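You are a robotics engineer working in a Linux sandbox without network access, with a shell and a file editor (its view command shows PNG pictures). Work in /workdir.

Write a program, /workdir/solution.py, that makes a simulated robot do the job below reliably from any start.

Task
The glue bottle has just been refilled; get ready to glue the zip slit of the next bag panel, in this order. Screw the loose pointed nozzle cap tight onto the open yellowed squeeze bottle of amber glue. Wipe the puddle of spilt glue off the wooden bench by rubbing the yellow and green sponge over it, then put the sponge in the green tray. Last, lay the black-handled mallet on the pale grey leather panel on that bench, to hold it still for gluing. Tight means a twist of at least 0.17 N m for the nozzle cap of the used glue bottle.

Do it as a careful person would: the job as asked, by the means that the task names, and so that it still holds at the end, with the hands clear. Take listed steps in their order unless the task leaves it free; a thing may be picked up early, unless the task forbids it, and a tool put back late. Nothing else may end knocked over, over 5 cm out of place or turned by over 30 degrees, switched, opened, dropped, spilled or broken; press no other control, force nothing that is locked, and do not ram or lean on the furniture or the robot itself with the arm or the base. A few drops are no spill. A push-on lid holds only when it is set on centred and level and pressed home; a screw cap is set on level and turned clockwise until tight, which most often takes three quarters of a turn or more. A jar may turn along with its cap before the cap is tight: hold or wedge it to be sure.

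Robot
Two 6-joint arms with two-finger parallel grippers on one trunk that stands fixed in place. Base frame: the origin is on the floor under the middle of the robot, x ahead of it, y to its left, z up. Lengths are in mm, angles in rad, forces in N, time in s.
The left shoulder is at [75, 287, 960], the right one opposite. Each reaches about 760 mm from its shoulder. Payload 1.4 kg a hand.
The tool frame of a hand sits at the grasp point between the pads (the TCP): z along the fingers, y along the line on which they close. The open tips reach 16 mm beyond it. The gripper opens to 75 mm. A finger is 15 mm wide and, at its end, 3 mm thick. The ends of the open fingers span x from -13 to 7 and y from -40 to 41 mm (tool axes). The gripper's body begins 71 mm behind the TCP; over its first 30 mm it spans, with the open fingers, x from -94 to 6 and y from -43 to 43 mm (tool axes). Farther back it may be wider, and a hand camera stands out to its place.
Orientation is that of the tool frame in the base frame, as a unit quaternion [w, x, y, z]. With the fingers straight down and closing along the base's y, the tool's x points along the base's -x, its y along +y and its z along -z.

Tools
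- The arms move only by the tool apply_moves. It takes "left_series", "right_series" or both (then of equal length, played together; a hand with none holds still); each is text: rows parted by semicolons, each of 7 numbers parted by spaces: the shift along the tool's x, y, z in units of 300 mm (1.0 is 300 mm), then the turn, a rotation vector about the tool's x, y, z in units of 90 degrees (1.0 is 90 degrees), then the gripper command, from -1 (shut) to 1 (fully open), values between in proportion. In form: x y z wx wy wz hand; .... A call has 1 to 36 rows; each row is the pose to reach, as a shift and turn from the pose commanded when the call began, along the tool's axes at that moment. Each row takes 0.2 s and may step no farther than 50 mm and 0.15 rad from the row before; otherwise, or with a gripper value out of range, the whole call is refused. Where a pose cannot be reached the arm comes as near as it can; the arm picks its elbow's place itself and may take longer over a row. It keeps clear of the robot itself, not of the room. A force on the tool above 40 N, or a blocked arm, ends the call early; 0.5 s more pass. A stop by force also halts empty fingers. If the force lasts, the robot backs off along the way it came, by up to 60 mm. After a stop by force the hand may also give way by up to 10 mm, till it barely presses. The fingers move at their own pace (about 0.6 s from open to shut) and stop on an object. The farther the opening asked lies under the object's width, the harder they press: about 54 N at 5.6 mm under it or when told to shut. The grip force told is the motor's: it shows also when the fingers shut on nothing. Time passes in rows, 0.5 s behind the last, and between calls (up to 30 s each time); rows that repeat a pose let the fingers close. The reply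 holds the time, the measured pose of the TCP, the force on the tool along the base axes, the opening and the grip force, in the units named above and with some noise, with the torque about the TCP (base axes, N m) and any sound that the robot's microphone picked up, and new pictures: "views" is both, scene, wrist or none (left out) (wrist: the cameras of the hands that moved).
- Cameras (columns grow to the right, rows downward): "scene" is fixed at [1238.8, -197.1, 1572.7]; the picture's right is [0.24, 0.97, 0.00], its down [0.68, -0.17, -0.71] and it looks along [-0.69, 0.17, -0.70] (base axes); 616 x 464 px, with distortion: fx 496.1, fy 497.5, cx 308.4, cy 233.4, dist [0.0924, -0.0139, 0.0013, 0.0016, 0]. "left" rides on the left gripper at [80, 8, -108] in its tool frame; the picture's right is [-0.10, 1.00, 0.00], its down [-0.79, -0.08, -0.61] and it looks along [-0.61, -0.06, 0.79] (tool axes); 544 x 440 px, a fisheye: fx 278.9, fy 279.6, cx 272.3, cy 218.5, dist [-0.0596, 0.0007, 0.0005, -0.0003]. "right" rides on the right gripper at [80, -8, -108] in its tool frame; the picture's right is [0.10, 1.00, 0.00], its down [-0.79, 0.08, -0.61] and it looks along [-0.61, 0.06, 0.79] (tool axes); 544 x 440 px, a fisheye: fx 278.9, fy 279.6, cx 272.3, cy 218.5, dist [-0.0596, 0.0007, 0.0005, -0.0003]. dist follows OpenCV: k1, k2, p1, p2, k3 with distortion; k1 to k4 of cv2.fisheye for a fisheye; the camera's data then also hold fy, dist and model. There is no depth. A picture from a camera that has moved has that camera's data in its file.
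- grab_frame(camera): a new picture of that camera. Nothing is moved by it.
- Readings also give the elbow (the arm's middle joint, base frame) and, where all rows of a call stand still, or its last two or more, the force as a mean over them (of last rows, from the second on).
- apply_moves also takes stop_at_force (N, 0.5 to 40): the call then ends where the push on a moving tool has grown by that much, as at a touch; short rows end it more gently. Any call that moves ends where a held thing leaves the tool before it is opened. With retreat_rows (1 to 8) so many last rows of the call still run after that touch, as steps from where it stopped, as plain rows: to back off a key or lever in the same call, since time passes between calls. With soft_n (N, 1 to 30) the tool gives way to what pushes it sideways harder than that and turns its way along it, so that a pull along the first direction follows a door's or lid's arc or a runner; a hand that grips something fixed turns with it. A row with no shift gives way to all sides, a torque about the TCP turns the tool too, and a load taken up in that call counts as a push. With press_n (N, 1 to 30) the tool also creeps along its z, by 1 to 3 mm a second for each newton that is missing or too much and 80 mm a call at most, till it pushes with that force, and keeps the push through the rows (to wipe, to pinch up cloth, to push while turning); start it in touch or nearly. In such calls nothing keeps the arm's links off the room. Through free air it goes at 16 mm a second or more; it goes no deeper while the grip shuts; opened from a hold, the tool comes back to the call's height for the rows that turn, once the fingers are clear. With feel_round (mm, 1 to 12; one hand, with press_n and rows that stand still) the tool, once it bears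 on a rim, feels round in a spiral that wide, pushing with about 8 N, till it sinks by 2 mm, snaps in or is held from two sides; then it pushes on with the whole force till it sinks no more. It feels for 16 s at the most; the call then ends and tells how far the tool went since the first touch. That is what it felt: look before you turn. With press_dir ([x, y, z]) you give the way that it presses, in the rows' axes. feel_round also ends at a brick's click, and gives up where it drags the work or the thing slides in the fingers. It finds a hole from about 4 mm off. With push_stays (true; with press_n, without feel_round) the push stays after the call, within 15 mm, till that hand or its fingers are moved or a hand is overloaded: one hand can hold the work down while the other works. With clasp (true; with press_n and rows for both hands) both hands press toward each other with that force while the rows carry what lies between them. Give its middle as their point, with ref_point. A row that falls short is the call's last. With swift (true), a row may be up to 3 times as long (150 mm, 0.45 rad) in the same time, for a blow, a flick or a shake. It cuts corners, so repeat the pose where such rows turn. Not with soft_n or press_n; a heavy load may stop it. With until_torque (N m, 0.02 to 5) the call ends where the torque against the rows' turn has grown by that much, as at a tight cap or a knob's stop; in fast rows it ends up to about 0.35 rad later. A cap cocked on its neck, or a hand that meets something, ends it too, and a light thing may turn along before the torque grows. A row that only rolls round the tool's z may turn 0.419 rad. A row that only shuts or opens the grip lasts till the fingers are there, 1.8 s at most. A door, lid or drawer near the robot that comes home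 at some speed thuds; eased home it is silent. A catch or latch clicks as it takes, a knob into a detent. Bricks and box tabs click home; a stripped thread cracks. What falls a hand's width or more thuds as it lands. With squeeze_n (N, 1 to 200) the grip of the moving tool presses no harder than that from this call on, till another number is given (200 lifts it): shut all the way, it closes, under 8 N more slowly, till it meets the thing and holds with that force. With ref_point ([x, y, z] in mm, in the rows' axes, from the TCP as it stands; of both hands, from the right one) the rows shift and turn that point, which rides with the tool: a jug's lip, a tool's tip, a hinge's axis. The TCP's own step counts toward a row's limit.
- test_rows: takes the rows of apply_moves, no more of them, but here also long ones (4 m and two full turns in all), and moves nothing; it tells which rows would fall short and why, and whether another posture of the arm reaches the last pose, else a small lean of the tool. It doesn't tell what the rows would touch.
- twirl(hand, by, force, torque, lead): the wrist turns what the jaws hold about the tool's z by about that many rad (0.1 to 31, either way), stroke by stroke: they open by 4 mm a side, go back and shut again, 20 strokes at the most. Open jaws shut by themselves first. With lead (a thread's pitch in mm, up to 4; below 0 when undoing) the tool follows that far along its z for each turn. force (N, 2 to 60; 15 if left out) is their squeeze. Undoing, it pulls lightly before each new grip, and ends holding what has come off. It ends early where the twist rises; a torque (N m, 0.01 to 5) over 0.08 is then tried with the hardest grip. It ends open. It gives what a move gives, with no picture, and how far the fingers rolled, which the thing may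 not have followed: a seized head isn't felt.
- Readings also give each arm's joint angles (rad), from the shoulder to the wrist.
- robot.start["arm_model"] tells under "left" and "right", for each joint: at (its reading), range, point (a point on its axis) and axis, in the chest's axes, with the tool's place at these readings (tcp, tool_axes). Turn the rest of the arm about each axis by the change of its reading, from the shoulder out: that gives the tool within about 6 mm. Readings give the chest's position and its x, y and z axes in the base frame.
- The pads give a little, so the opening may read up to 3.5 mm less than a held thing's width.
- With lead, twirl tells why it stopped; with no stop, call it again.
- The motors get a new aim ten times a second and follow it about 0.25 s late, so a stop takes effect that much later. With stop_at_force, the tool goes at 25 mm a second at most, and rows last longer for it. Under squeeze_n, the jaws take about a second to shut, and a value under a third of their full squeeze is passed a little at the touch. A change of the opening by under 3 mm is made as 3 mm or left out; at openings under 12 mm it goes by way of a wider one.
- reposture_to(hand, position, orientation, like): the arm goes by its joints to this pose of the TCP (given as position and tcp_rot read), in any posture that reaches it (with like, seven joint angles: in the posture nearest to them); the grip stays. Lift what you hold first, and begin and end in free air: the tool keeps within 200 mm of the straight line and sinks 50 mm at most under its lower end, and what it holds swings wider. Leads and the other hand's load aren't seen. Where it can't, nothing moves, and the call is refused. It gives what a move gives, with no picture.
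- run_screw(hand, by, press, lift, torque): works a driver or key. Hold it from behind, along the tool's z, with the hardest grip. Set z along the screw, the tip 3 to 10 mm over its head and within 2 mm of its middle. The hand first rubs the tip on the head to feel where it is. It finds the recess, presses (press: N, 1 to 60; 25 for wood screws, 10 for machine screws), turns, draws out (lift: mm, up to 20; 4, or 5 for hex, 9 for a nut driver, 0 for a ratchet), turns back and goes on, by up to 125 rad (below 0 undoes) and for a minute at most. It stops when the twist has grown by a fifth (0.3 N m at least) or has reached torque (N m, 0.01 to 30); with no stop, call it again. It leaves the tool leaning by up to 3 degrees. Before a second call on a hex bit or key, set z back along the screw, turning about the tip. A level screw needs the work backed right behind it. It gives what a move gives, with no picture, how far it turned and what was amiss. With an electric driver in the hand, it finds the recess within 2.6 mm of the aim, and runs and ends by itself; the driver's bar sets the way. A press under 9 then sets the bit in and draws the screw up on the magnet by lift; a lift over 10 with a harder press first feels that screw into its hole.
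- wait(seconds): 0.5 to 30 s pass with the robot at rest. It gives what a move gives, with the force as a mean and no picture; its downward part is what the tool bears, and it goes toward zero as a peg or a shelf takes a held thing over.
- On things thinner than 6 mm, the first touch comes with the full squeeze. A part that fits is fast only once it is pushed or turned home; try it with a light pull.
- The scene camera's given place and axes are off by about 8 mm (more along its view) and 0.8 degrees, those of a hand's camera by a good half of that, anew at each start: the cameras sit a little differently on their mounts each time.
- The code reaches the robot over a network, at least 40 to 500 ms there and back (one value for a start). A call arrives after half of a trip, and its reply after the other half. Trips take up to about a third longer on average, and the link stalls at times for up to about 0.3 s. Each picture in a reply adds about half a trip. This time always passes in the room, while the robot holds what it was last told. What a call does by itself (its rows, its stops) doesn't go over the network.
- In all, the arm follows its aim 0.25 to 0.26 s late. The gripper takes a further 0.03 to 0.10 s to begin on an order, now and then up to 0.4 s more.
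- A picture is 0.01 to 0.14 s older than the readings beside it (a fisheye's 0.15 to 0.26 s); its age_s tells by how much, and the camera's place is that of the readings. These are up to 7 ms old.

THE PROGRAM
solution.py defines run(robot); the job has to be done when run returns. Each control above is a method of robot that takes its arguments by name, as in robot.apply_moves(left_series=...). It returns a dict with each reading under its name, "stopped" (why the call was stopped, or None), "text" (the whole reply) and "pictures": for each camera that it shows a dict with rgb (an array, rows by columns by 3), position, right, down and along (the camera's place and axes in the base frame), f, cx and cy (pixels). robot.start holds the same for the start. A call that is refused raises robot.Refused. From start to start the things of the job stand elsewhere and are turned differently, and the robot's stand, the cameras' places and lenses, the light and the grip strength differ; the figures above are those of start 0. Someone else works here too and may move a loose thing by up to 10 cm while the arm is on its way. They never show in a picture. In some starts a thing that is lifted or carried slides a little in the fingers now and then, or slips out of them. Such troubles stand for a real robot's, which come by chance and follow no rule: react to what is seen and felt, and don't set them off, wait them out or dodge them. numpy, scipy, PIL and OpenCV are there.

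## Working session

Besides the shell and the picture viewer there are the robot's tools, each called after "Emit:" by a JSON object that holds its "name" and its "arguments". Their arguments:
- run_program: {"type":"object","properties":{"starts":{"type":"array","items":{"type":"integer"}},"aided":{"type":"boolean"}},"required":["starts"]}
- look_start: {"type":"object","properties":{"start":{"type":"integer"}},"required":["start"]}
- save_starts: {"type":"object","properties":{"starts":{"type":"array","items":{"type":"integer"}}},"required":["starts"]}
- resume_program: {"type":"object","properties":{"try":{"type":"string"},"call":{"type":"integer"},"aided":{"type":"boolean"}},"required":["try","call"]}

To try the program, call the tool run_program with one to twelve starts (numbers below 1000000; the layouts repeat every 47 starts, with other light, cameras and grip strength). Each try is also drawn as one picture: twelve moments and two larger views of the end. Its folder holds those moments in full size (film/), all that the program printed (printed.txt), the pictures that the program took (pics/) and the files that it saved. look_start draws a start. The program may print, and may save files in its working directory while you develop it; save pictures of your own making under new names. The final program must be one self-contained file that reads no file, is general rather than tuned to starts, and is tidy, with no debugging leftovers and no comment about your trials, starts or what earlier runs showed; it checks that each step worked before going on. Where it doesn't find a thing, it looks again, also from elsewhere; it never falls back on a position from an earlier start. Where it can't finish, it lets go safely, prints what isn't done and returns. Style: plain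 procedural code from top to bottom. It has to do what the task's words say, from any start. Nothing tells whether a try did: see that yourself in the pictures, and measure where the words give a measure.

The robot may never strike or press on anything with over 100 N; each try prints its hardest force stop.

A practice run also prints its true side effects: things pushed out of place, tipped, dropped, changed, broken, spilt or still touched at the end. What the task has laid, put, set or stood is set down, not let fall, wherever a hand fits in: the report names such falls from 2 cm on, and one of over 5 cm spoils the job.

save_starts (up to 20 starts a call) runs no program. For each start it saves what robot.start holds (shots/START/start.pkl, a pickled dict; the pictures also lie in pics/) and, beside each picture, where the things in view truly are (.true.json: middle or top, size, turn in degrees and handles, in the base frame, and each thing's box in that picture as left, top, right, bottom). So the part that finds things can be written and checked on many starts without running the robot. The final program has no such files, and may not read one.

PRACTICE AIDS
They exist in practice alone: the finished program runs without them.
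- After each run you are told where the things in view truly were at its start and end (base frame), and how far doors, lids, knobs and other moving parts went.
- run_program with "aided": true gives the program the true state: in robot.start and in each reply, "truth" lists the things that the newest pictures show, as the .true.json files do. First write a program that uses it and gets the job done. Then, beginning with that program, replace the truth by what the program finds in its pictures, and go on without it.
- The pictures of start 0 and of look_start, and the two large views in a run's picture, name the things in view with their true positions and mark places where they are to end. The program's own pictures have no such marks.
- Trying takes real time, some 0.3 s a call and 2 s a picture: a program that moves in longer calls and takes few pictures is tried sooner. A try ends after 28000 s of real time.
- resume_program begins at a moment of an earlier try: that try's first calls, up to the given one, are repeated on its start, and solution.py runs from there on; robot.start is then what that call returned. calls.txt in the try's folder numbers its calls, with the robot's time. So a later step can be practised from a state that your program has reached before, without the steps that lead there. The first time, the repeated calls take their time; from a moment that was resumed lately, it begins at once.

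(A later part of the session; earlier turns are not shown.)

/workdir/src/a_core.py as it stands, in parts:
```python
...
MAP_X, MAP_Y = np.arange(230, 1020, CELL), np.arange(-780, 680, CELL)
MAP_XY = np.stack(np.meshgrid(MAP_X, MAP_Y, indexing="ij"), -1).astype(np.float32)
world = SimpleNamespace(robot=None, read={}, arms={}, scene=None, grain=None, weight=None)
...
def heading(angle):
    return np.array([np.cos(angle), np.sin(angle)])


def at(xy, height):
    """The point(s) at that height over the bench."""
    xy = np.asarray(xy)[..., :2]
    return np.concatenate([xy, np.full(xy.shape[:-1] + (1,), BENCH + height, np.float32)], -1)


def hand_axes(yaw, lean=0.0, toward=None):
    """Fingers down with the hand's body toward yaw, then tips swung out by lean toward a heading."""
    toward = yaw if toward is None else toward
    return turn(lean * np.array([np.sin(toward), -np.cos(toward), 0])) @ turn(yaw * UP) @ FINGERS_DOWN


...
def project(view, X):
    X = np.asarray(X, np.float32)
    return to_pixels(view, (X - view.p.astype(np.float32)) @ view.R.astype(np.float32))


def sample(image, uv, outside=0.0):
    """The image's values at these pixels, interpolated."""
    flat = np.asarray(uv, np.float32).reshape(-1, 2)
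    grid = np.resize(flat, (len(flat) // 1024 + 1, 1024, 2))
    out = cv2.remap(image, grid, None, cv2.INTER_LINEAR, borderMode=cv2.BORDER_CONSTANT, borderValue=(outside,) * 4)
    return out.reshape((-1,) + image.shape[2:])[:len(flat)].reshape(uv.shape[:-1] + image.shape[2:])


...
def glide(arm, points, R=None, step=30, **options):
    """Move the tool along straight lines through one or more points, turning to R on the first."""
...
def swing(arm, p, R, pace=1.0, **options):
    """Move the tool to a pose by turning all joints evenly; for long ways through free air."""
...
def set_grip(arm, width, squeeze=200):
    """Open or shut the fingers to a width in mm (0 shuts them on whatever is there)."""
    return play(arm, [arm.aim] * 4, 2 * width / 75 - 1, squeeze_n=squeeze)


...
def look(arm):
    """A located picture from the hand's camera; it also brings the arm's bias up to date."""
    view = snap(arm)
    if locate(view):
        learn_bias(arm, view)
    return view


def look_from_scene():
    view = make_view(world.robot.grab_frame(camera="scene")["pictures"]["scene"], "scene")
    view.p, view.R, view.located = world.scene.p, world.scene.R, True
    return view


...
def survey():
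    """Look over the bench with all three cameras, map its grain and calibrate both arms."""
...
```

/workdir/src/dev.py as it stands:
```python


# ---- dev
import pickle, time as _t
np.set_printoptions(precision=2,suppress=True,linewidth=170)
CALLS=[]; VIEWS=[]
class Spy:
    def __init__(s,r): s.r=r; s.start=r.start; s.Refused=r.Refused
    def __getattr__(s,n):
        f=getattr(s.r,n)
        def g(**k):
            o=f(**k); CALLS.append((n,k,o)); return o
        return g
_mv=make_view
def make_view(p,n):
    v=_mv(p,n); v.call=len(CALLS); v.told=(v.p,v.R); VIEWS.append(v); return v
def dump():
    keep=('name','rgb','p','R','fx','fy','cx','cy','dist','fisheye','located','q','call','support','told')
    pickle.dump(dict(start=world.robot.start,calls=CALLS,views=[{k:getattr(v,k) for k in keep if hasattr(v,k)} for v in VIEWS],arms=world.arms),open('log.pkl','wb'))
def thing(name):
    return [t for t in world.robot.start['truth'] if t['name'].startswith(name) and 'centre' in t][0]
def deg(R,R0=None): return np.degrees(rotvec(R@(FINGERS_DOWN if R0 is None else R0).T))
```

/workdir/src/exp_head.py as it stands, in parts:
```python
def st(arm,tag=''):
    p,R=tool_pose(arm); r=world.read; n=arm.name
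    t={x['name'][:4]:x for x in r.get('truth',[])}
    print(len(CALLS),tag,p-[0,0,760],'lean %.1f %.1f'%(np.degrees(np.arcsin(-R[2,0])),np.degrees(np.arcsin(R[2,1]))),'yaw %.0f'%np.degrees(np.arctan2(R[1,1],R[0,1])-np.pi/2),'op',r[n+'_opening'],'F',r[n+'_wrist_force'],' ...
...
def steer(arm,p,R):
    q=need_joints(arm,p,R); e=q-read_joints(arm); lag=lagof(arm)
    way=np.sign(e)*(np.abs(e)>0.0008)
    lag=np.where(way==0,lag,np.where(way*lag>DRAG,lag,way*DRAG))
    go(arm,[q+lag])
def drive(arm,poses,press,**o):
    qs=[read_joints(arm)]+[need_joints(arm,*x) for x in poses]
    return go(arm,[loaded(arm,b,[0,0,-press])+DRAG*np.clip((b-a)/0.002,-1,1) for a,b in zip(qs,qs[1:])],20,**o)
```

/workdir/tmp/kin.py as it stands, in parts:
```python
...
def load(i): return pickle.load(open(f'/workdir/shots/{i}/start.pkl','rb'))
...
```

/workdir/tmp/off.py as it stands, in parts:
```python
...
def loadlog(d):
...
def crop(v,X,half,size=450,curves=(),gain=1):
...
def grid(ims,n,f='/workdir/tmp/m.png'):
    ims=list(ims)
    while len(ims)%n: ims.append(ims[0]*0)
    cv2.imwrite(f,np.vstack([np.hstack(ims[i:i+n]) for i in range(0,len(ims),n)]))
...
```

```bash
cd /workdir; cat tmp/t14.py tmp/t15.py; python tmp/t14.py; python -c "
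import json
for t in json.load(open('shots/0/pics/000_scene.true.json'))['things']: print(t)
"
```

```text
exec(open('/workdir/tmp/off.py').read())
sys.path.insert(0,'/workdir/tmp'); import kin
def tr(i,n):
    for c in ('scene','left','right'):
        for t in kin.truth(i,c):
            if t['name'].startswith(n) and 'centre' in t: return t
def pol(p,b): d=np.array(p[:2])-b; return np.hypot(*d),np.degrees(np.arctan2(d[1],d[0]))
w=lambda a:(a+180)%360-180
for i in range(47):
    m=tr(i,'two'); p=tr(i,'top pan'); s=tr(i,'sponge'); t=tr(i,'tray') or {'centre':[60,300]}
    c=np.array(s['corners'])[:,:2]; e=[c[1]-c[0],c[2]-c[1]]; e=max(e,key=np.linalg.norm); sa=np.degrees(np.arctan2(e[1],e[0]))
    rs,bs=pol(s['centre'],[60,300]); rm,bm=pol(m['centre'],[60,-300])
    print(i,'mallet',m['centre'][:2],m['yaw'],'r %.0f b %.0f rel %.0f'%(rm,bm,w(m['yaw']-90-bm)),'| panel',p['centre'][:2],'r %.0f b %.0f'%pol(p['centre'],[60,-300]),'| sponge',s['centre'][:2],'%.0fx%.0f'%tuple(sorted([np.linalg.norm(c[1]-c[0]),np.linalg.norm(c[2]-c[1])])),'r %.0f rel %.0f'%(rs,(sa-bs+90)%180-90),'| tray r %.0f'%pol(t['centre'],[60,300])[0])
exec(open('/workdir/tmp/off.py').read())
L=loadlog('015_start3'); L2=loadlog('014_start2'); L3=loadlog('006_start38')
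def ortho(v,c,ang,h,w=(300,130),s=2.5):
    a=np.radians(ang); u,t=np.meshgrid((np.arange(w[0]*s)/s-w[0]/2),(np.arange(w[1]*s)/s-w[1]/2))
    xy=np.array(c[:2])+u[...,None]*heading(a)-t[...,None]*heading(a+np.pi/2)
    im=sample(v.rgb,project(v,at(xy,h)))[:,:,::-1].copy()
    for k in range(0,w[0],50): cv2.line(im,(int(k*s),0),(int(k*s),10),(0,0,255))
    cv2.putText(im,f'{v.name} {v.call}',(4,24),0,0.5,(0,0,255),1)
    return im
ims=[]
for l in (L,L2,L3):
    m=truth(l,'two')
    vs=[v for v in l['V'] if v.name=='right' and v.call in(9,10)]+[l['scene']]
    for v in vs[-2:]: ims.append(ortho(v,m['centre'],m['yaw']-90,14))
grid(ims,2)
0 mallet [715.0, -285.0] -160.0 r 655 b 1 rel 109 | panel [700.0, 14.0] r 713 b 26 | sponge [460.0, 117.0] 60x90 r 440 rel -20 | tray r 449
1 mallet [680.0, -264.0] 71.0 r 621 b 3 rel -22 | panel [600.0, 14.0] r 625 b 30 | sponge [437.0, 145.0] 60x90 r 408 rel -5 | tray r 451
2 mallet [798.0, -305.0] 117.0 r 738 b -0 rel 27 | panel [700.0, 14.0] r 713 b 26 | sponge [535.0, 203.0] 60x90 r 485 rel 1 | tray r 511
3 mallet [691.0, -289.0] 128.0 r 631 b 1 rel 37 | panel [650.0, -36.0] r 646 b 24 | sponge [451.0, 107.0] 60x90 r 436 rel 12 | tray r 456
4 mallet [685.0, -332.0] 138.0 r 626 b -3 rel 51 | panel [700.0, -36.0] r 692 b 22 | sponge [604.0, 145.0] 59x90 r 566 rel 90 | tray r 0
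5 mallet [675.0, -235.0] 173.0 r 618 b 6 rel 77 | panel [650.0, 14.0] r 668 b 28 | sponge [416.0, 145.0] 60x90 r 388 rel -64 | tray r 0
6 mallet [624.0, -309.0] -26.0 r 564 b -1 rel -115 | panel [700.0, 14.0] r 713 b 26 | sponge [468.0, 143.0] 59x89 r 437 rel -5 | tray r 493
7 mallet [671.0, -324.0] 99.0 r 611 b -2 rel 11 | panel [650.0, 14.0] r 668 b 28 | sponge [469.0, 206.0] 60x90 r 420 rel -33 | tray r 0
8 mallet [563.0, -487.0] -18.0 r 537 b -20 rel -88 | panel [650.0, -36.0] r 646 b 24 | sponge [388.0, 92.0] 60x90 r 388 rel -86 | tray r 0
9 mallet [799.0, -340.0] 43.0 r 740 b -3 rel -44 | panel [650.0, 14.0] r 668 b 28 | sponge [395.0, 144.0] 61x90 r 370 rel 42 | tray r 425
10 mallet [828.0, -248.0] 111.0 r 770 b 4 rel 17 | panel [700.0, 14.0] r 713 b 26 | sponge [477.0, 214.0] 59x90 r 426 rel 80 | tray r 0
11 mallet [602.0, -378.0] 30.0 r 548 b -8 rel -52 | panel [650.0, 14.0] r 668 b 28 | sponge [479.0, 150.0] 60x90 r 445 rel -84 | tray r 505
12 mallet [717.0, -301.0] 127.0 r 657 b -0 rel 37 | panel [650.0, -36.0] r 646 b 24 | sponge [492.0, 64.0] 60x89 r 492 rel 42 | tray r 449
13 mallet [647.0, -332.0] -34.0 r 588 b -3 rel -121 | panel [650.0, 14.0] r 668 b 28 | sponge [479.0, 224.0] 61x90 r 426 rel -66 | tray r 0
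14 mallet [618.0, -212.0] -129.0 r 565 b 9 rel 132 | panel [650.0, 64.0] r 693 b 32 | sponge [418.0, 196.0] 60x90 r 373 rel -55 | tray r 0
15 mallet [680.0, -283.0] -177.0 r 620 b 2 rel 91 | panel [650.0, -36.0] r 646 b 24 | sponge [406.0, 107.0] 61x90 r 396 rel 43 | tray r 468
16 mallet [488.0, -517.0] -4.0 r 480 b -27 rel -67 | panel [600.0, -36.0] r 601 b 26 | sponge [410.0, 93.0] 60x89 r 407 rel -75 | tray r 444
17 mallet [613.0, -198.0] 160.0 r 562 b 10 rel 60 | panel [600.0, 64.0] r 651 b 34 | sponge [416.0, 247.0] 60x89 r 360 rel 34 | tray r 0
18 mallet [579.0, -247.0] -156.0 r 522 b 6 rel 108 | panel [650.0, 14.0] r 668 b 28 | sponge [400.0, 129.0] 60x90 r 381 rel -25 | tray r 0
19 mallet [668.0, -372.0] 100.0 r 612 b -7 rel 17 | panel [600.0, -36.0] r 601 b 26 | sponge [403.0, 73.0] 60x90 r 411 rel 72 | tray r 465
20 mallet [736.0, -406.0] 95.0 r 684 b -9 rel 14 | panel [650.0, -36.0] r 646 b 24 | sponge [425.0, 82.0] 60x91 r 425 rel 76 | tray r 400
21 mallet [751.0, -195.0] 85.0 r 699 b 9 rel -14 | panel [650.0, 64.0] r 693 b 32 | sponge [443.0, 177.0] 60x90 r 402 rel -22 | tray r 385
22 mallet [660.0, -305.0] -53.0 r 600 b -0 rel -143 | panel [650.0, 14.0] r 668 b 28 | sponge [404.0, 117.0] 59x89 r 390 rel 41 | tray r 404
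23 mallet [697.0, -235.0] 68.0 r 640 b 6 rel -28 | panel [650.0, 64.0] r 693 b 32 | sponge [421.0, 293.0] 59x89 r 361 rel 21 | tray r 492
24 mallet [628.0, -455.0] 79.0 r 589 b -15 rel 4 | panel [600.0, -36.0] r 601 b 26 | sponge [359.0, 192.0] 60x89 r 318 rel -45 | tray r 498
25 mallet [767.0, -346.0] 112.0 r 708 b -4 rel 26 | panel [650.0, 14.0] r 668 b 28 | sponge [417.0, 178.0] 60x90 r 377 rel 77 | tray r 517
26 mallet [549.0, -394.0] 11.0 r 498 b -11 rel -68 | panel [650.0, 64.0] r 693 b 32 | sponge [418.0, 204.0] 60x90 r 371 rel -64 | tray r 472
27 mallet [649.0, -524.0] 0.0 r 630 b -21 rel -69 | panel [700.0, 14.0] r 713 b 26 | sponge [514.0, 205.0] 60x90 r 464 rel -55 | tray r 463
28 mallet [603.0, -505.0] -12.0 r 580 b -21 rel -81 | panel [700.0, -36.0] r 692 b 22 | sponge [442.0, 84.0] 60x90 r 439 rel -15 | tray r 524
29 mallet [821.0, -299.0] 84.0 r 761 b 0 rel -6 | panel [650.0, 64.0] r 693 b 32 | sponge [465.0, 173.0] 61x90 r 424 rel 77 | tray r 477
30 mallet [567.0, -488.0] 27.0 r 541 b -20 rel -43 | panel [600.0, 14.0] r 625 b 30 | sponge [437.0, 171.0] 60x90 r 398 rel -42 | tray r 0
31 mallet [620.0, -314.0] -21.0 r 560 b -1 rel -110 | panel [650.0, 14.0] r 668 b 28 | sponge [488.0, 163.0] 59x90 r 449 rel 78 | tray r 395
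32 mallet [738.0, -367.0] 78.0 r 681 b -6 rel -6 | panel [650.0, 64.0] r 693 b 32 | sponge [468.0, 174.0] 60x90 r 427 rel 54 | tray r 517
33 mallet [615.0, -320.0] -5.0 r 555 b -2 rel -93 | panel [650.0, 14.0] r 668 b 28 | sponge [490.0, 174.0] 59x89 r 448 rel 20 | tray r 0
34 mallet [762.0, -366.0] 97.0 r 705 b -5 rel 12 | panel [650.0, 14.0] r 668 b 28 | sponge [469.0, 155.0] 60x89 r 434 rel 39 | tray r 0
35 mallet [593.0, -279.0] -168.0 r 533 b 2 rel 100 | panel [600.0, 14.0] r 625 b 30 | sponge [509.0, 192.0] 60x89 r 462 rel 26 | tray r 0
36 mallet [566.0, -254.0] 94.0 r 508 b 5 rel -1 | panel [600.0, 64.0] r 651 b 34 | sponge [335.0, 219.0] 60x89 r 287 rel -68 | tray r 485
37 mallet [533.0, -339.0] -4.0 r 475 b -5 rel -89 | panel [650.0, 14.0] r 668 b 28 | sponge [421.0, 145.0] 61x90 r 393 rel 69 | tray r 418
38 mallet [653.0, -306.0] -56.0 r 593 b -1 rel -145 | panel [650.0, 14.0] r 668 b 28 | sponge [474.0, 135.0] 60x89 r 446 rel -86 | tray r 0
39 mallet [567.0, -279.0] -62.0 r 507 b 2 rel -154 | panel [600.0, 14.0] r 625 b 30 | sponge [424.0, 113.0] 60x89 r 409 rel 8 | tray r 340
40 mallet [731.0, -274.0] 61.0 r 672 b 2 rel -31 | panel [700.0, 14.0] r 713 b 26 | sponge [486.0, 111.0] 60x90 r 466 rel -70 | tray r 0
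41 mallet [558.0, -410.0] -30.0 r 510 b -12 rel -108 | panel [600.0, 14.0] r 625 b 30 | sponge [372.0, 160.0] 59x90 r 342 rel 46 | tray r 399
42 mallet [678.0, -235.0] 116.0 r 621 b 6 rel 20 | panel [600.0, 14.0] r 625 b 30 | sponge [344.0, 133.0] 60x90 r 329 rel 2 | tray r 472
43 mallet [633.0, -181.0] 152.0 r 585 b 12 rel 50 | panel [650.0, 64.0] r 693 b 32 | sponge [460.0, 174.0] 60x90 r 419 rel 20 | tray r 412
44 mallet [527.0, -466.0] 24.0 r 496 b -20 rel -46 | panel [600.0, 14.0] r 625 b 30 | sponge [361.0, 219.0] 60x90 r 312 rel 9 | tray r 392
45 mallet [565.0, -239.0] 162.0 r 509 b 7 rel 65 | panel [600.0, 14.0] r 625 b 30 | sponge [342.0, 127.0] 60x89 r 331 rel 48 | tray r 444
46 mallet [668.0, -350.0] 167.0 r 610 b -5 rel 82 | panel [700.0, -36.0] r 692 b 22 | sponge [470.0, 67.0] 59x90 r 472 rel -30 | tray r 472
{'name': 'used glue bottle', 'centre': [550.0, -141.0, 819.0], 'size': [65.0, 56.0, 118.0], 'yaw': 105.0, 'tilt': 0, 'foot_top_z': [760.0, 878.0], 'box': [239, 235, 273, 289]}
{'name': 'sponge', 'centre': [460.0, 117.0, 776.0], 'corners': [[513.0, 107.0, 763.0], [449.0, 170.0, 763.0], [407.0, 127.0, 763.0], [471.0, 64.0, 777.0]], 'top_z': 792.0, 'box': [340, 204, 383, 246]}
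{'name': 'tray for finished tags', 'top': [506.0, 354.0, 763.0], 'size': [164.0, 164.0], 'yaw': -68.0}
{'name': 'two-faced mallet', 'centre': [715.0, -285.0, 772.0], 'size': [85.0, 250.0, 32.0], 'yaw': -160.0, 'tilt': 2, 'foot_top_z': [753.0, 792.0], 'box': [116, 322, 256, 416]}
{'name': 'top panel of the left pile', 'centre': [700.0, 14.0, 763.0], 'corners': [[785.0, 90.0, 762.0], [664.0, 131.0, 764.0], [600.0, -57.0, 763.0], [721.0, -98.0, 763.0]], 'top_z': 765.0, 'own_corners': [[661.0, 128.0, 764.0], [599.0, -53.0, 762.0], [724.0, -96.0, 763.0], [786.0, 86.0, 762.0]], 'lies_open': 1.0, 'box': [293, 287, 405, 353]}
{'name': 'nozzle cap of the used glue bottle', 'centre': [490.0, -310.0, 793.0], 'size': [32.0, 31.0, 67.0], 'yaw': -90.0, 'tilt': 0, 'foot_top_z': [760.0, 827.0], 'box': [166, 250, 182, 278]}
{'name': 'tray for finished tags', 'centre': [506.0, 354.0, 772.0], 'size': [180.0, 180.0, 25.0], 'yaw': -68.0, 'tilt': 0, 'foot_top_z': [760.0, 785.0], 'box': [411, 184, 526, 265]}
```

View /workdir/start0/pics/000_scene.png

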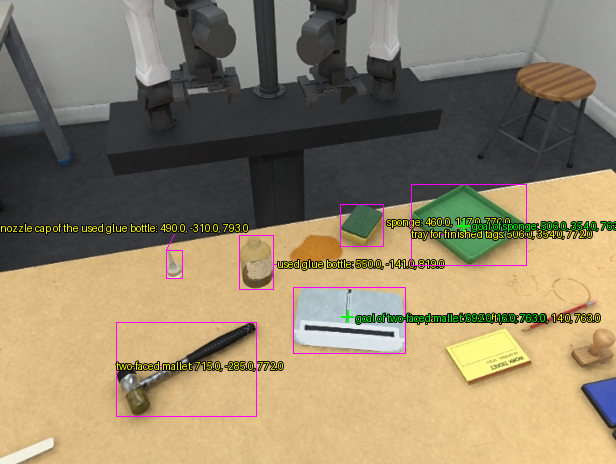

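View /workdir/tmp/m.png

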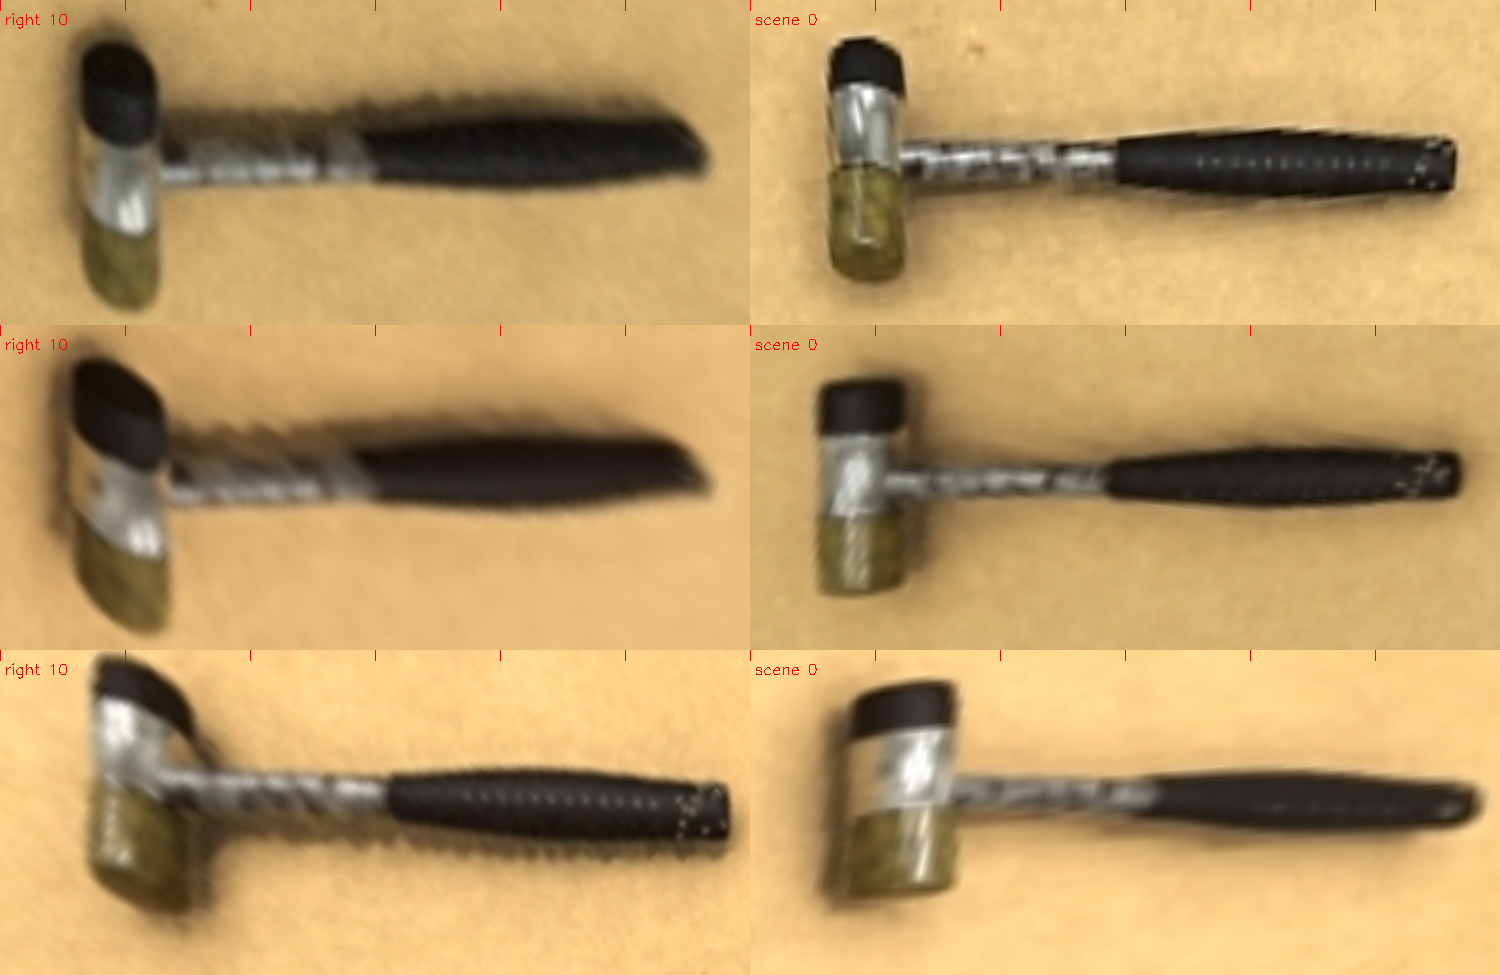

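```bash
cd /workdir; cat > tmp/t16.py <<'E'
exec(open('/workdir/tmp/off.py').read())
L=loadlog(sys.argv[1])
X,Y=np.arange(270,960,2.0),np.arange(-680,560,2.0)
XY=np.stack(np.meshgrid(X,Y,indexing='ij'),-1).astype(np.float32)
ims=[]
for v in L['V']:
    if v.located or v is L['scene']:
        im=sample(v.rgb,project(v,at(XY,0)))[:,:,::-1].copy(); cv2.putText(im,f'{v.name} {v.call}',(4,24),0,0.5,(0,0,255),1); ims.append(im)
grid(ims[:8],3)
E
python tmp/t16.py 016_start98
```

```text
(no output)
```

View /workdir/tmp/m.png

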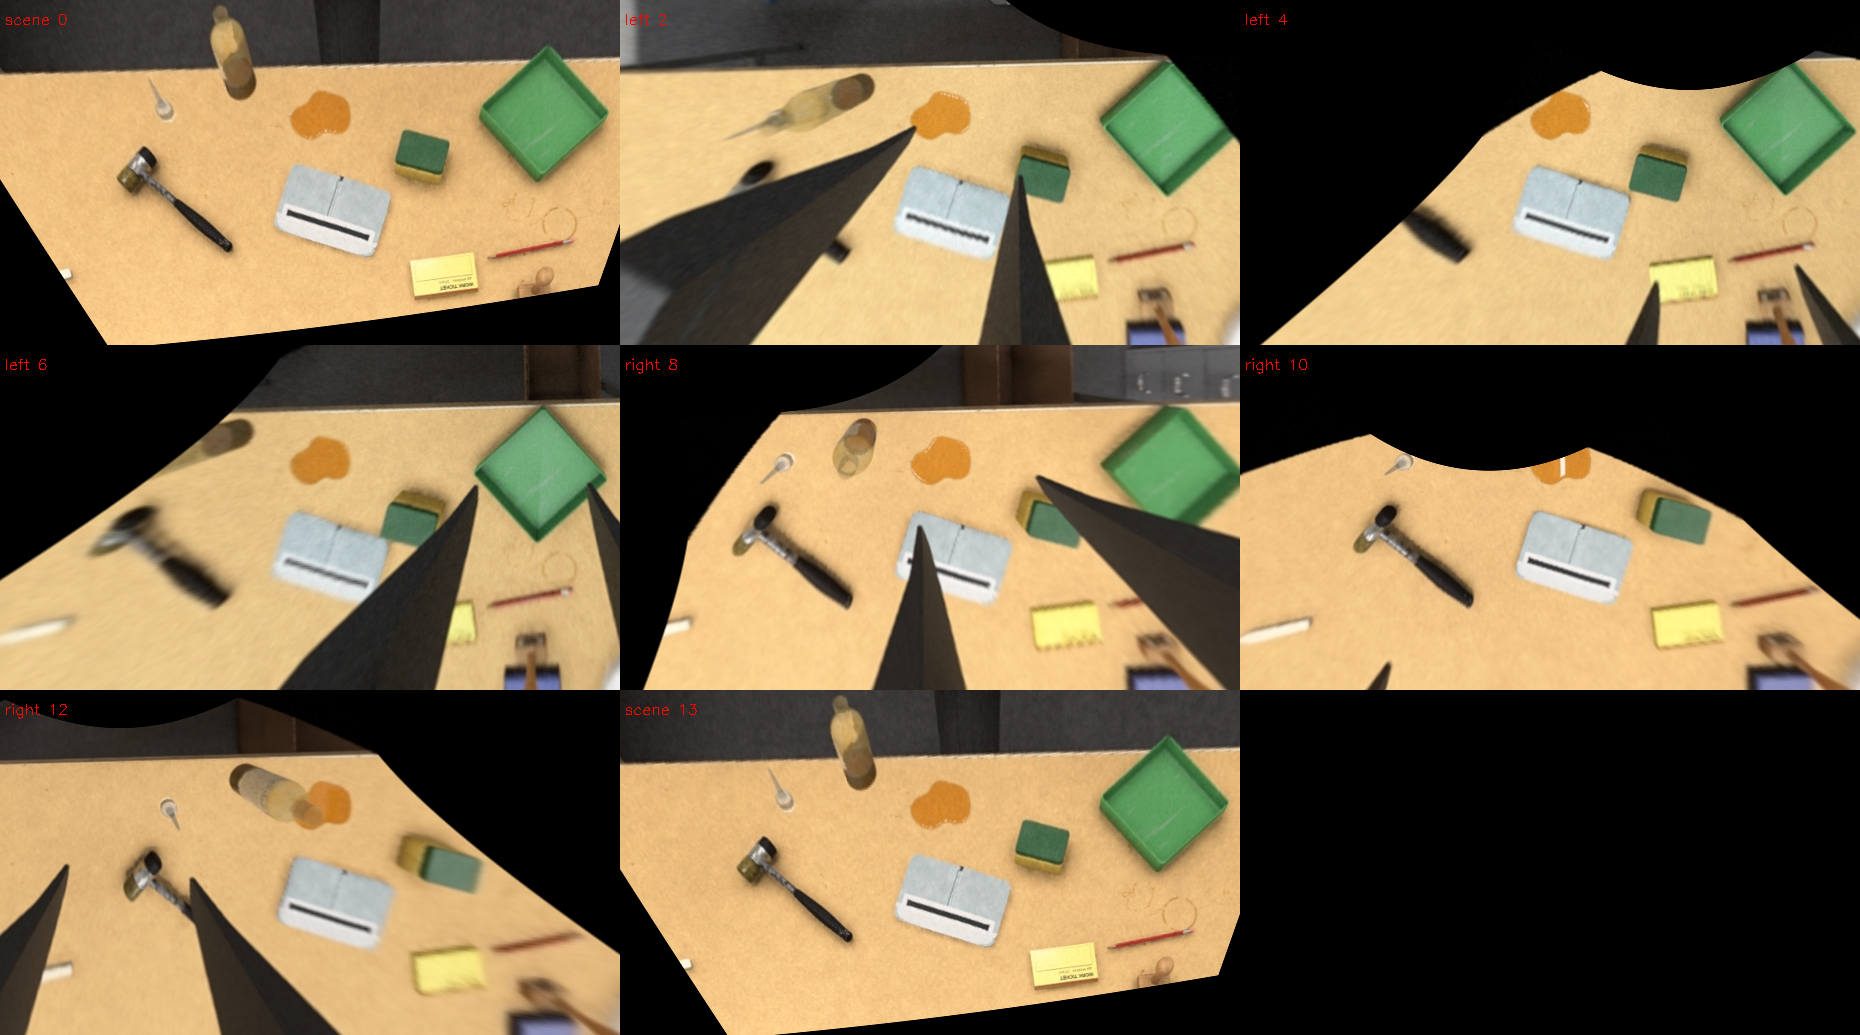

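```bash
cd /workdir; cat > src/exp.py <<'E'
def puddle(v):
    m=sample(((v.red>0.1)&(v.yellow>0.3)&(v.light>-0.7)).astype(np.float32),project(v,at(MAP_XY,0)))>0.5
    n,lab,stats,c=cv2.connectedComponentsWithStats(m.astype(np.uint8))
    stats[0,4]=0
    for k in range(1,n):
        if not -150<MAP_Y[int(c[k,0])]<150: stats[k,4]=0
    return MAP_XY[lab==stats[:,4].argmax()]
def tr(name):
    return [t for t in world.read['truth'] if t['name'].startswith(name) and 'centre' in t]
def run(robot):
    world.robot=Spy(robot)
    try:
        V=survey()
        arm=world.arms['left']; pud=puddle(look_from_scene()); print('puddle',len(pud)*2.25,pud.min(0),pud.max(0))
        s=thing('sponge'); c=np.array(s['corners'])[:,:2]; e=max([c[1]-c[0],c[2]-c[1]],key=np.linalg.norm); a=np.arctan2(e[1],e[0])
        a=(a+np.radians(25)+np.pi/2)%np.pi-np.pi/2-np.radians(25)
        R=hand_axes(a,np.radians(12)); sp=np.array(s['centre'][:2])
        swing(arm,at(sp,130),R); v=look(arm)
        g=sample(((v.red<-0.35)&(v.light<-0.3)).astype(np.float32),project(v,at(MAP_XY,31)))>0.5
        g&=np.linalg.norm(MAP_XY-sp,axis=-1)<75
        rect=cv2.minAreaRect(MAP_XY[g]); print(rect,sp); sp=np.array(rect[0])
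        off=R@[-3,0,16]
        for h in (60,40,25,15,10,10):
            steer(arm,at(sp,h)-off,R); st(arm,'down')
        set_grip(arm,0,15); st(arm,'shut'); print(tr('sponge'),world.read['left_gripper_force']); look(arm)
        glide(arm,at(sp,70)-off,R); st(arm,'up'); print(tr('sponge')); look(arm); look_from_scene()
        pc=pud.mean(0); R=hand_axes(np.radians(-35),np.radians(12)); off=R@[-3,0,16]
        u=heading(np.radians(55))
        glide(arm,at(pc+40*u,50)-off,R)
        for h in (30,18,12,8):
            steer(arm,at(pc+40*u,h)-off,R); st(arm,'down'); print(tr('sponge'))
        look_from_scene()
        for k,(a,b) in enumerate(((40,-30),(-30,40),(40,-30),(-30,40))):
            drive(arm,[(at(pc+d*u,10)-off,R) for d in np.linspace(a,b,8)],5); st(arm,'wipe'); print(tr('sponge'))
            look_from_scene()
        glide(arm,at(pc+120*u,90)-off,R); st(arm,'up'); look(arm); look_from_scene()
        tc=np.array(thing('tray')['centre'][:2]); R=hand_axes(0,np.radians(12)); off=R@[-3,0,16]
        glide(arm,at(tc,90)-off,R); look(arm)
        for h in (50,30,20,15,13):
            steer(arm,at(tc,h)-off,R); st(arm,'down'); print(tr('sponge'))
        set_grip(arm,75); glide(arm,at(tc,120)-off,R); look(arm); print(tr('sponge'))
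        swing(arm,at([380,380],235),hand_axes(0,0.2)); look_from_scene()
    finally: dump()
E
cat src/a_core.py src/b_see.py src/dev.py src/exp_head.py src/exp.py > solution.py
```

```text
(no output)
```

Emit:
{"name": "run_program", "arguments": {"starts": [0], "aided": true}}

```text
start 0: the program crashed; ended at 43 s after 26 calls; force stops 0; side effects: sponge is still touched; sponge was laid on the spill, not wiped over it; picture: runs/017_start0/film.png
truly, at the start (base frame, mm): used glue bottle middle [550.0, -141.0, 819.0], turned 105.0 degrees; sponge middle [460.0, 117.0, 776.0]; tray for finished tags top [506.0, 354.0, 763.0], turned -68.0 degrees; two-faced mallet middle [715.0, -285.0, 772.0], turned -160.0 degrees; top panel of the left pile middle [700.0, 14.0, 763.0], its own corners [[661.0, 128.0, 764.0], [599.0, -53.0, 762.0], [724.0, -96.0, 763.0], [786.0, 86.0, 762.0]], 100% lying open; nozzle cap of the used glue bottle middle [490.0, -310.0, 793.0], turned -90.0 degrees; tray for finished tags middle [506.0, 354.0, 772.0], turned -68.0 degrees
truly, at the end (base frame, mm): used glue bottle middle [550.0, -141.0, 819.0], turned 105.0 degrees; sponge middle [459.0, 116.0, 828.0]; tray for finished tags top [506.0, 354.0, 763.0], turned -68.0 degrees; two-faced mallet middle [715.0, -285.0, 772.0], turned -160.0 degrees; top panel of the left pile middle [700.0, 14.0, 763.0], its own corners [[661.0, 128.0, 764.0], [599.0, -53.0, 762.0], [724.0, -96.0, 763.0], [786.0, 86.0, 762.0]], 100% lying open; tray for finished tags middle [506.0, 354.0, 772.0], turned -68.0 degrees; nozzle cap of the used glue bottle middle [490.0, -310.0, 793.0], turned -90.0 degrees; glue brush middle [535.0, -726.0, 765.0], turned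 -87.0 degrees; pad of work tickets middle [830.0, 235.0, 763.0], turned -84.0 degrees; lid of the glue pot middle [560.0, -800.0, 818.0], turned -90.0 degrees; glue pot middle [560.0, -800.0, 791.0], turned -90.0 degrees; pencil middle [780.0, 410.0, 764.0], turned -80.0 degrees
puddle 7458.75 [461. -60.] [552.5  55.5]
((468.29022216796875, 118.39140319824219), (63.065677642822266, 93.89645385742188), 45.80692672729492) [460. 117.]
16 down [463.36 121.5   76.06] lean 12.0 0.4 yaw -44 op 75.0 F [0.4, -0.8, 2.2] T [0.08, 0.04, 0.05] None (550, -141, 819, 105, 0) (490, -310, 793, -90, 0)
17 down [464.15 122.9   54.21] lean 11.8 -0.2 yaw -45 op 75.0 F [0.0, 0.1, 1.9] T [0.06, 0.0, 0.03] None (550, -141, 819, 105, 0) (490, -310, 793, -90, 0)
18 down [464.12 123.71  39.71] lean 12.1 -0.1 yaw -44 op 75.0 F [0.1, 0.1, 0.9] T [0.03, 0.03, 0.0] None (550, -141, 819, 105, 0) (490, -310, 793, -90, 0)
19 down [463.56 122.64  29.73] lean 12.2 0.2 yaw -45 op 75.0 F [-0.4, 0.5, 1.4] T [0.03, 0.01, 0.01] None (550, -141, 819, 105, 0) (490, -310, 793, -90, 0)
20 down [461.94 124.25  22.78] lean 11.5 -0.0 yaw -44 op 75.0 F [-1.7, 1.1, 0.2] T [-0.01, 0.02, 0.0] None (550, -141, 819, 105, 0) (490, -310, 793, -90, 0)
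21 down [463.75 123.88  23.01] lean 11.8 -0.0 yaw -44 op 75.0 F [1.3, -0.1, -0.9] T [-0.02, 0.0, 0.01] None (550, -141, 819, 105, 0) (490, -310, 793, -90, 0)
22 shut [463.76 123.06  23.73] lean 12.0 -0.0 yaw -45 op 37.4 F [0.0, -0.9, -0.2] T [-0.07, -0.05, 0.02] None (550, -141, 819, 105, 0) (490, -310, 793, -90, 0)
[{'name': 'sponge', 'centre': [459.0, 116.0, 777.0], 'corners': [[512.0, 109.0, 764.0], [450.0, 167.0, 764.0], [409.0, 122.0, 764.0], [469.0, 63.0, 764.0]], 'top_z': 793.0}] 8.8
24 up [461.44 123.32  79.15] lean 11.3 -0.4 yaw -45 op 34.8 F [2.8, -0.7, -2.1] T [-0.01, 0.03, -0.02] None (550, -141, 819, 105, 0) (490, -310, 793, -90, 0)
[{'name': 'sponge', 'centre': [459.0, 116.0, 828.0], 'corners': [[512.0, 111.0, 816.0], [451.0, 167.0, 817.0], [409.0, 120.0, 817.0], [468.0, 64.0, 815.0]], 'top_z': 846.0}]
Traceback (most recent call last):
  File "solution.py", line 620, in run
    glide(arm,at(pc+40*u,50)-off,R)
    ~~~~~^^^^^^^^^^^^^^^^^^^^^^^^^^
  File "solution.py", line 316, in glide
    poses += between(poses[-1], chain(arm, need_joints(arm, p, R))[:2], step)
                                           ~~~~~~~~~~~^^^^^^^^^^^
  File "solution.py", line 307, in need_joints
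    raise Trouble(f"the {arm.name} hand cannot reach {np.round(p)}")
<run_path>.Trouble: the left hand cannot reach [526.  37. 825.]
```

```bash
cd /workdir; sed -i 's/np.radians(12))/np.radians(28))/g' src/exp.py; cat src/a_core.py src/b_see.py src/dev.py src/exp_head.py src/exp.py > solution.py
```

```text
(no output)
```

Emit:
{"name": "run_program", "arguments": {"starts": [0], "aided": true}}

```text
start 0: the program ran to its end; ended at 84 s after 55 calls; force stops 0; side effects: none; picture: runs/018_start0/film.png
truly, at the start (base frame, mm): used glue bottle middle [550.0, -141.0, 819.0], turned 105.0 degrees; sponge middle [460.0, 117.0, 776.0]; tray for finished tags top [506.0, 354.0, 763.0], turned -68.0 degrees; two-faced mallet middle [715.0, -285.0, 772.0], turned -160.0 degrees; top panel of the left pile middle [700.0, 14.0, 763.0], its own corners [[661.0, 128.0, 764.0], [599.0, -53.0, 762.0], [724.0, -96.0, 763.0], [786.0, 86.0, 762.0]], 100% lying open; nozzle cap of the used glue bottle middle [490.0, -310.0, 793.0], turned -90.0 degrees; tray for finished tags middle [506.0, 354.0, 772.0], turned -68.0 degrees
truly, at the end (base frame, mm): used glue bottle middle [550.0, -141.0, 819.0], turned 105.0 degrees; sponge middle [501.0, 353.0, 780.0]; tray for finished tags top [507.0, 354.0, 763.0], turned -68.0 degrees; two-faced mallet middle [715.0, -285.0, 772.0], turned -160.0 degrees; top panel of the left pile middle [700.0, 14.0, 763.0], its own corners [[661.0, 128.0, 764.0], [599.0, -53.0, 762.0], [724.0, -96.0, 763.0], [786.0, 86.0, 762.0]], 100% lying open; tray for finished tags middle [507.0, 354.0, 772.0], turned -68.0 degrees; nozzle cap of the used glue bottle middle [490.0, -310.0, 793.0], turned -90.0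 degrees; glue brush middle [535.0, -726.0, 765.0], turned -87.0 degrees; lid of the glue pot middle [560.0, -800.0, 818.0], turned -90.0 degrees; glue pot middle [560.0, -800.0, 791.0], turned -90.0 degrees
, 793, -90, 0)
[{'name': 'sponge', 'centre': [500.0, -5.0, 776.0], 'corners': [[553.0, 0.0, 766.0], [482.0, 43.0, 766.0], [449.0, -8.0, 776.0], [521.0, -55.0, 788.0]], 'top_z': 794.0}]
39 wipe [512.47  23.88  18.57] lean 28.1 -2.6 yaw -37 op 35.1 F [-5.7, -0.2, 4.3] T [-0.07, -0.08, 0.04] None (550, -141, 819, 105, 0) (490, -310, 793, -90, 0)
[{'name': 'sponge', 'centre': [511.0, 11.0, 776.0], 'corners': [[564.0, 11.0, 788.0], [494.0, 60.0, 778.0], [461.0, 9.0, 766.0], [527.0, -40.0, 765.0]], 'top_z': 793.0}]
41 up [565.93 107.37  92.67] lean 27.0 -0.1 yaw -35 op 34.8 F [-2.3, -0.3, -1.9] T [0.0, -0.02, 0.04] None (550, -141, 819, 105, 0) (490, -310, 793, -90, 0)
46 down [494.46 354.01  63.05] lean 27.9 -0.2 yaw -0 op 34.8 F [1.9, -1.2, 2.1] T [-0.04, 0.06, 0.03] None (550, -141, 819, 105, 0) (490, -310, 793, -90, 0)
[{'name': 'sponge', 'centre': [499.0, 352.0, 814.0], 'corners': [[541.0, 321.0, 801.0], [540.0, 385.0, 801.0], [458.0, 383.0, 803.0], [460.0, 320.0, 804.0]], 'top_z': 833.0}]
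47 down [493.91 353.88  41.46] lean 27.7 0.3 yaw 0 op 34.8 F [0.6, 0.5, 1.9] T [0.0, 0.07, -0.02] None (550, -141, 819, 105, 0) (490, -310, 793, -90, 0)
[{'name': 'sponge', 'centre': [497.0, 354.0, 793.0], 'corners': [[542.0, 325.0, 804.0], [538.0, 387.0, 780.0], [456.0, 385.0, 782.0], [459.0, 321.0, 782.0]], 'top_z': 812.0}]
48 down [493.54 354.73  30.81] lean 27.3 0.0 yaw 0 op 34.8 F [-0.4, -0.8, 1.6] T [-0.01, 0.05, 0.01] None (550, -141, 819, 105, 0) (490, -310, 793, -90, 0)
[{'name': 'sponge', 'centre': [497.0, 353.0, 782.0], 'corners': [[542.0, 324.0, 794.0], [538.0, 386.0, 769.0], [456.0, 384.0, 772.0], [459.0, 321.0, 772.0]], 'top_z': 801.0}]
49 down [495.66 353.61  29.  ] lean 27.9 0.1 yaw -0 op 35.0 F [-1.3, -0.5, 3.0] T [0.02, 0.09, 0.05] None (550, -141, 819, 105, 0) (490, -310, 793, -90, 0)
[{'name': 'sponge', 'centre': [499.0, 353.0, 782.0], 'corners': [[542.0, 323.0, 768.0], [540.0, 386.0, 769.0], [458.0, 384.0, 771.0], [461.0, 321.0, 771.0]], 'top_z': 799.0}]
50 down [496.87 354.63  27.41] lean 28.3 0.1 yaw 0 op 35.0 F [-0.7, -0.1, 4.2] T [0.03, 0.11, -0.02] None (550, -141, 819, 105, 0) (490, -310, 793, -90, 0)
[{'name': 'sponge', 'centre': [500.0, 354.0, 781.0], 'corners': [[544.0, 323.0, 768.0], [542.0, 386.0, 768.0], [459.0, 384.0, 770.0], [462.0, 321.0, 770.0]], 'top_z': 798.0}]
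[{'name': 'sponge', 'centre': [501.0, 353.0, 780.0], 'corners': [[546.0, 324.0, 781.0], [545.0, 384.0, 793.0], [455.0, 382.0, 767.0], [457.0, 322.0, 793.0]], 'top_z': 796.0}]
```

```bash
cd /workdir; cut -c1-170 runs/018_start0/printed.txt | head -36; cat > tmp/t17.py <<'E'
exec(open('/workdir/tmp/off.py').read())
L=loadlog('018_start0')
ims=[crop(v,[500,20,770],75,380) for v in L['V'] if v.name=='scene' and v.call>12]+[cv2.resize(v.rgb[:,:,::-1],(380,380)) for v in L['V'] if v.name=='left' and v.call>12]
grid(ims,5)
E
python tmp/t17.py
```

```text
puddle 7458.75 [461. -60.] [552.5  55.5]
((467.75006103515625, 118.50000762939453), (62.578948974609375, 94.39875793457031), 45.0) [460. 117.]
16 down [458.61 125.17  72.63] lean 27.4 -0.1 yaw -44 op 75.0 F [0.4, -0.8, 2.2] T [0.09, 0.06, 0.06] None (550, -141, 819, 105, 0) (490, -310, 793, -90, 0)
17 down [461.32 125.09  51.74] lean 28.6 -0.1 yaw -45 op 75.0 F [1.5, -0.4, 1.7] T [0.07, 0.03, 0.03] None (550, -141, 819, 105, 0) (490, -310, 793, -90, 0)
18 down [458.25 125.62  36.31] lean 27.5 -0.2 yaw -44 op 75.0 F [0.0, 0.8, 1.1] T [0.01, 0.05, 0.0] None (550, -141, 819, 105, 0) (490, -310, 793, -90, 0)
19 down [460.47 125.65  26.9 ] lean 27.8 -0.0 yaw -44 op 75.0 F [-0.1, 0.2, 1.7] T [0.02, 0.04, 0.0] None (550, -141, 819, 105, 0) (490, -310, 793, -90, 0)
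20 down [460.97 125.87  22.15] lean 28.0 0.1 yaw -44 op 75.0 F [-1.2, 0.2, 1.7] T [0.01, 0.07, -0.01] None (550, -141, 819, 105, 0) (490, -310, 793, -90, 0)
21 down [459.8  124.32  21.43] lean 28.1 -0.0 yaw -45 op 75.0 F [1.7, 0.0, -0.2] T [-0.03, 0.05, 0.0] None (550, -141, 819, 105, 0) (490, -310, 793, -90, 0)
22 shut [460.4  124.24  22.26] lean 28.4 0.1 yaw -45 op 37.4 F [-0.5, -0.1, -0.2] T [0.0, 0.03, 0.06] None (550, -141, 819, 105, 0) (490, -310, 793, -90, 0)
[{'name': 'sponge', 'centre': [459.0, 115.0, 777.0], 'corners': [[512.0, 108.0, 764.0], [451.0, 167.0, 765.0], [408.0, 121.0, 765.0], [468.0, 63.0, 764.0]], 'top_z': 793.
24 up [456.98 125.8   77.41] lean 27.5 -0.6 yaw -45 op 34.8 F [-0.3, 0.3, -1.9] T [-0.04, -0.03, -0.06] None (550, -141, 819, 105, 0) (490, -310, 793, -90, 0)
[{'name': 'sponge', 'centre': [457.0, 116.0, 827.0], 'corners': [[509.0, 110.0, 814.0], [450.0, 167.0, 817.0], [406.0, 121.0, 817.0], [465.0, 64.0, 814.0]], 'top_z': 846.
28 down [523.09  39.88  40.64] lean 27.8 -0.2 yaw -35 op 34.8 F [-1.3, 0.3, 2.2] T [0.0, 0.04, -0.03] None (550, -141, 819, 105, 0) (490, -310, 793, -90, 0)
[{'name': 'sponge', 'centre': [525.0, 33.0, 792.0], 'corners': [[577.0, 36.0, 779.0], [509.0, 82.0, 781.0], [474.0, 28.0, 781.0], [542.0, -18.0, 778.0]], 'top_z': 811.0}]
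29 down [521.04  41.02  28.04] lean 27.7 -0.2 yaw -35 op 34.8 F [0.7, -0.2, 1.2] T [0.01, 0.09, -0.01] None (550, -141, 819, 105, 0) (490, -310, 793, -90, 0)
[{'name': 'sponge', 'centre': [523.0, 34.0, 779.0], 'corners': [[575.0, 37.0, 766.0], [507.0, 83.0, 769.0], [472.0, 29.0, 769.0], [540.0, -16.0, 766.0]], 'top_z': 798.0}]
30 down [522.32  40.42  26.42] lean 27.6 0.2 yaw -35 op 34.8 F [-4.8, 2.9, 1.8] T [-0.02, 0.02, -0.03] None (550, -141, 819, 105, 0) (490, -310, 793, -90, 0)
[{'name': 'sponge', 'centre': [523.0, 34.0, 778.0], 'corners': [[576.0, 37.0, 765.0], [508.0, 83.0, 768.0], [473.0, 30.0, 767.0], [543.0, -16.0, 790.0]], 'top_z': 796.0}]
31 down [525.34  39.38  24.34] lean 28.5 0.1 yaw -35 op 35.0 F [-0.8, 0.9, 3.0] T [-0.01, 0.0, -0.05] None (550, -141, 819, 105, 0) (490, -310, 793, -90, 0)
[{'name': 'sponge', 'centre': [526.0, 32.0, 777.0], 'corners': [[579.0, 35.0, 765.0], [510.0, 81.0, 767.0], [476.0, 28.0, 766.0], [546.0, -18.0, 790.0]], 'top_z': 795.0}]
33 wipe [496.74  -1.63  19.5 ] lean 28.6 3.1 yaw -33 op 35.1 F [-2.3, 6.5, 5.4] T [-0.03, -0.09, -0.04] None (550, -141, 819, 105, 0) (490, -310, 793, -90, 0)
[{'name': 'sponge', 'centre': [502.0, -4.0, 776.0], 'corners': [[555.0, 1.0, 767.0], [484.0, 44.0, 767.0], [451.0, -7.0, 776.0], [523.0, -54.0, 788.0]], 'top_z': 794.0}]
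35 wipe [511.79  20.76  18.37] lean 28.2 -2.9 yaw -37 op 35.0 F [-7.3, -0.5, 5.3] T [-0.03, -0.12, 0.06] None (550, -141, 819, 105, 0) (490, -310, 793, -90, 0)
[{'name': 'sponge', 'centre': [510.0, 8.0, 776.0], 'corners': [[563.0, 7.0, 788.0], [493.0, 57.0, 778.0], [460.0, 6.0, 766.0], [526.0, -43.0, 765.0]], 'top_z': 793.0}]
37 wipe [495.24  -2.64  19.48] lean 28.1 2.8 yaw -33 op 35.1 F [-1.4, 4.8, 5.2] T [-0.06, -0.03, -0.02] None (550, -141, 819, 105, 0) (490, -310, 793, -90, 0)
[{'name': 'sponge', 'centre': [500.0, -5.0, 776.0], 'corners': [[553.0, 0.0, 766.0], [482.0, 43.0, 766.0], [449.0, -8.0, 776.0], [521.0, -55.0, 788.0]], 'top_z': 794.0}]
39 wipe [512.47  23.88  18.57] lean 28.1 -2.6 yaw -37 op 35.1 F [-5.7, -0.2, 4.3] T [-0.07, -0.08, 0.04] None (550, -141, 819, 105, 0) (490, -310, 793, -90, 0)
[{'name': 'sponge', 'centre': [511.0, 11.0, 776.0], 'corners': [[564.0, 11.0, 788.0], [494.0, 60.0, 778.0], [461.0, 9.0, 766.0], [527.0, -40.0, 765.0]], 'top_z': 793.0}]
41 up [565.93 107.37  92.67] lean 27.0 -0.1 yaw -35 op 34.8 F [-2.3, -0.3, -1.9] T [0.0, -0.02, 0.04] None (550, -141, 819, 105, 0) (490, -310, 793, -90, 0)
46 down [494.46 354.01  63.05] lean 27.9 -0.2 yaw -0 op 34.8 F [1.9, -1.2, 2.1] T [-0.04, 0.06, 0.03] None (550, -141, 819, 105, 0) (490, -310, 793, -90, 0)
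[{'name': 'sponge', 'centre': [499.0, 352.0, 814.0], 'corners': [[541.0, 321.0, 801.0], [540.0, 385.0, 801.0], [458.0, 383.0, 803.0], [460.0, 320.0, 804.0]], 'top_z': 833
47 down [493.91 353.88  41.46] lean 27.7 0.3 yaw 0 op 34.8 F [0.6, 0.5, 1.9] T [0.0, 0.07, -0.02] None (550, -141, 819, 105, 0) (490, -310, 793, -90, 0)
[{'name': 'sponge', 'centre': [497.0, 354.0, 793.0], 'corners': [[542.0, 325.0, 804.0], [538.0, 387.0, 780.0], [456.0, 385.0, 782.0], [459.0, 321.0, 782.0]], 'top_z': 812
48 down [493.54 354.73  30.81] lean 27.3 0.0 yaw 0 op 34.8 F [-0.4, -0.8, 1.6] T [-0.01, 0.05, 0.01] None (550, -141, 819, 105, 0) (490, -310, 793, -90, 0)
[{'name': 'sponge', 'centre': [497.0, 353.0, 782.0], 'corners': [[542.0, 324.0, 794.0], [538.0, 386.0, 769.0], [456.0, 384.0, 772.0], [459.0, 321.0, 772.0]], 'top_z': 801
49 down [495.66 353.61  29.  ] lean 27.9 0.1 yaw -0 op 35.0 F [-1.3, -0.5, 3.0] T [0.02, 0.09, 0.05] None (550, -141, 819, 105, 0) (490, -310, 793, -90, 0)
```

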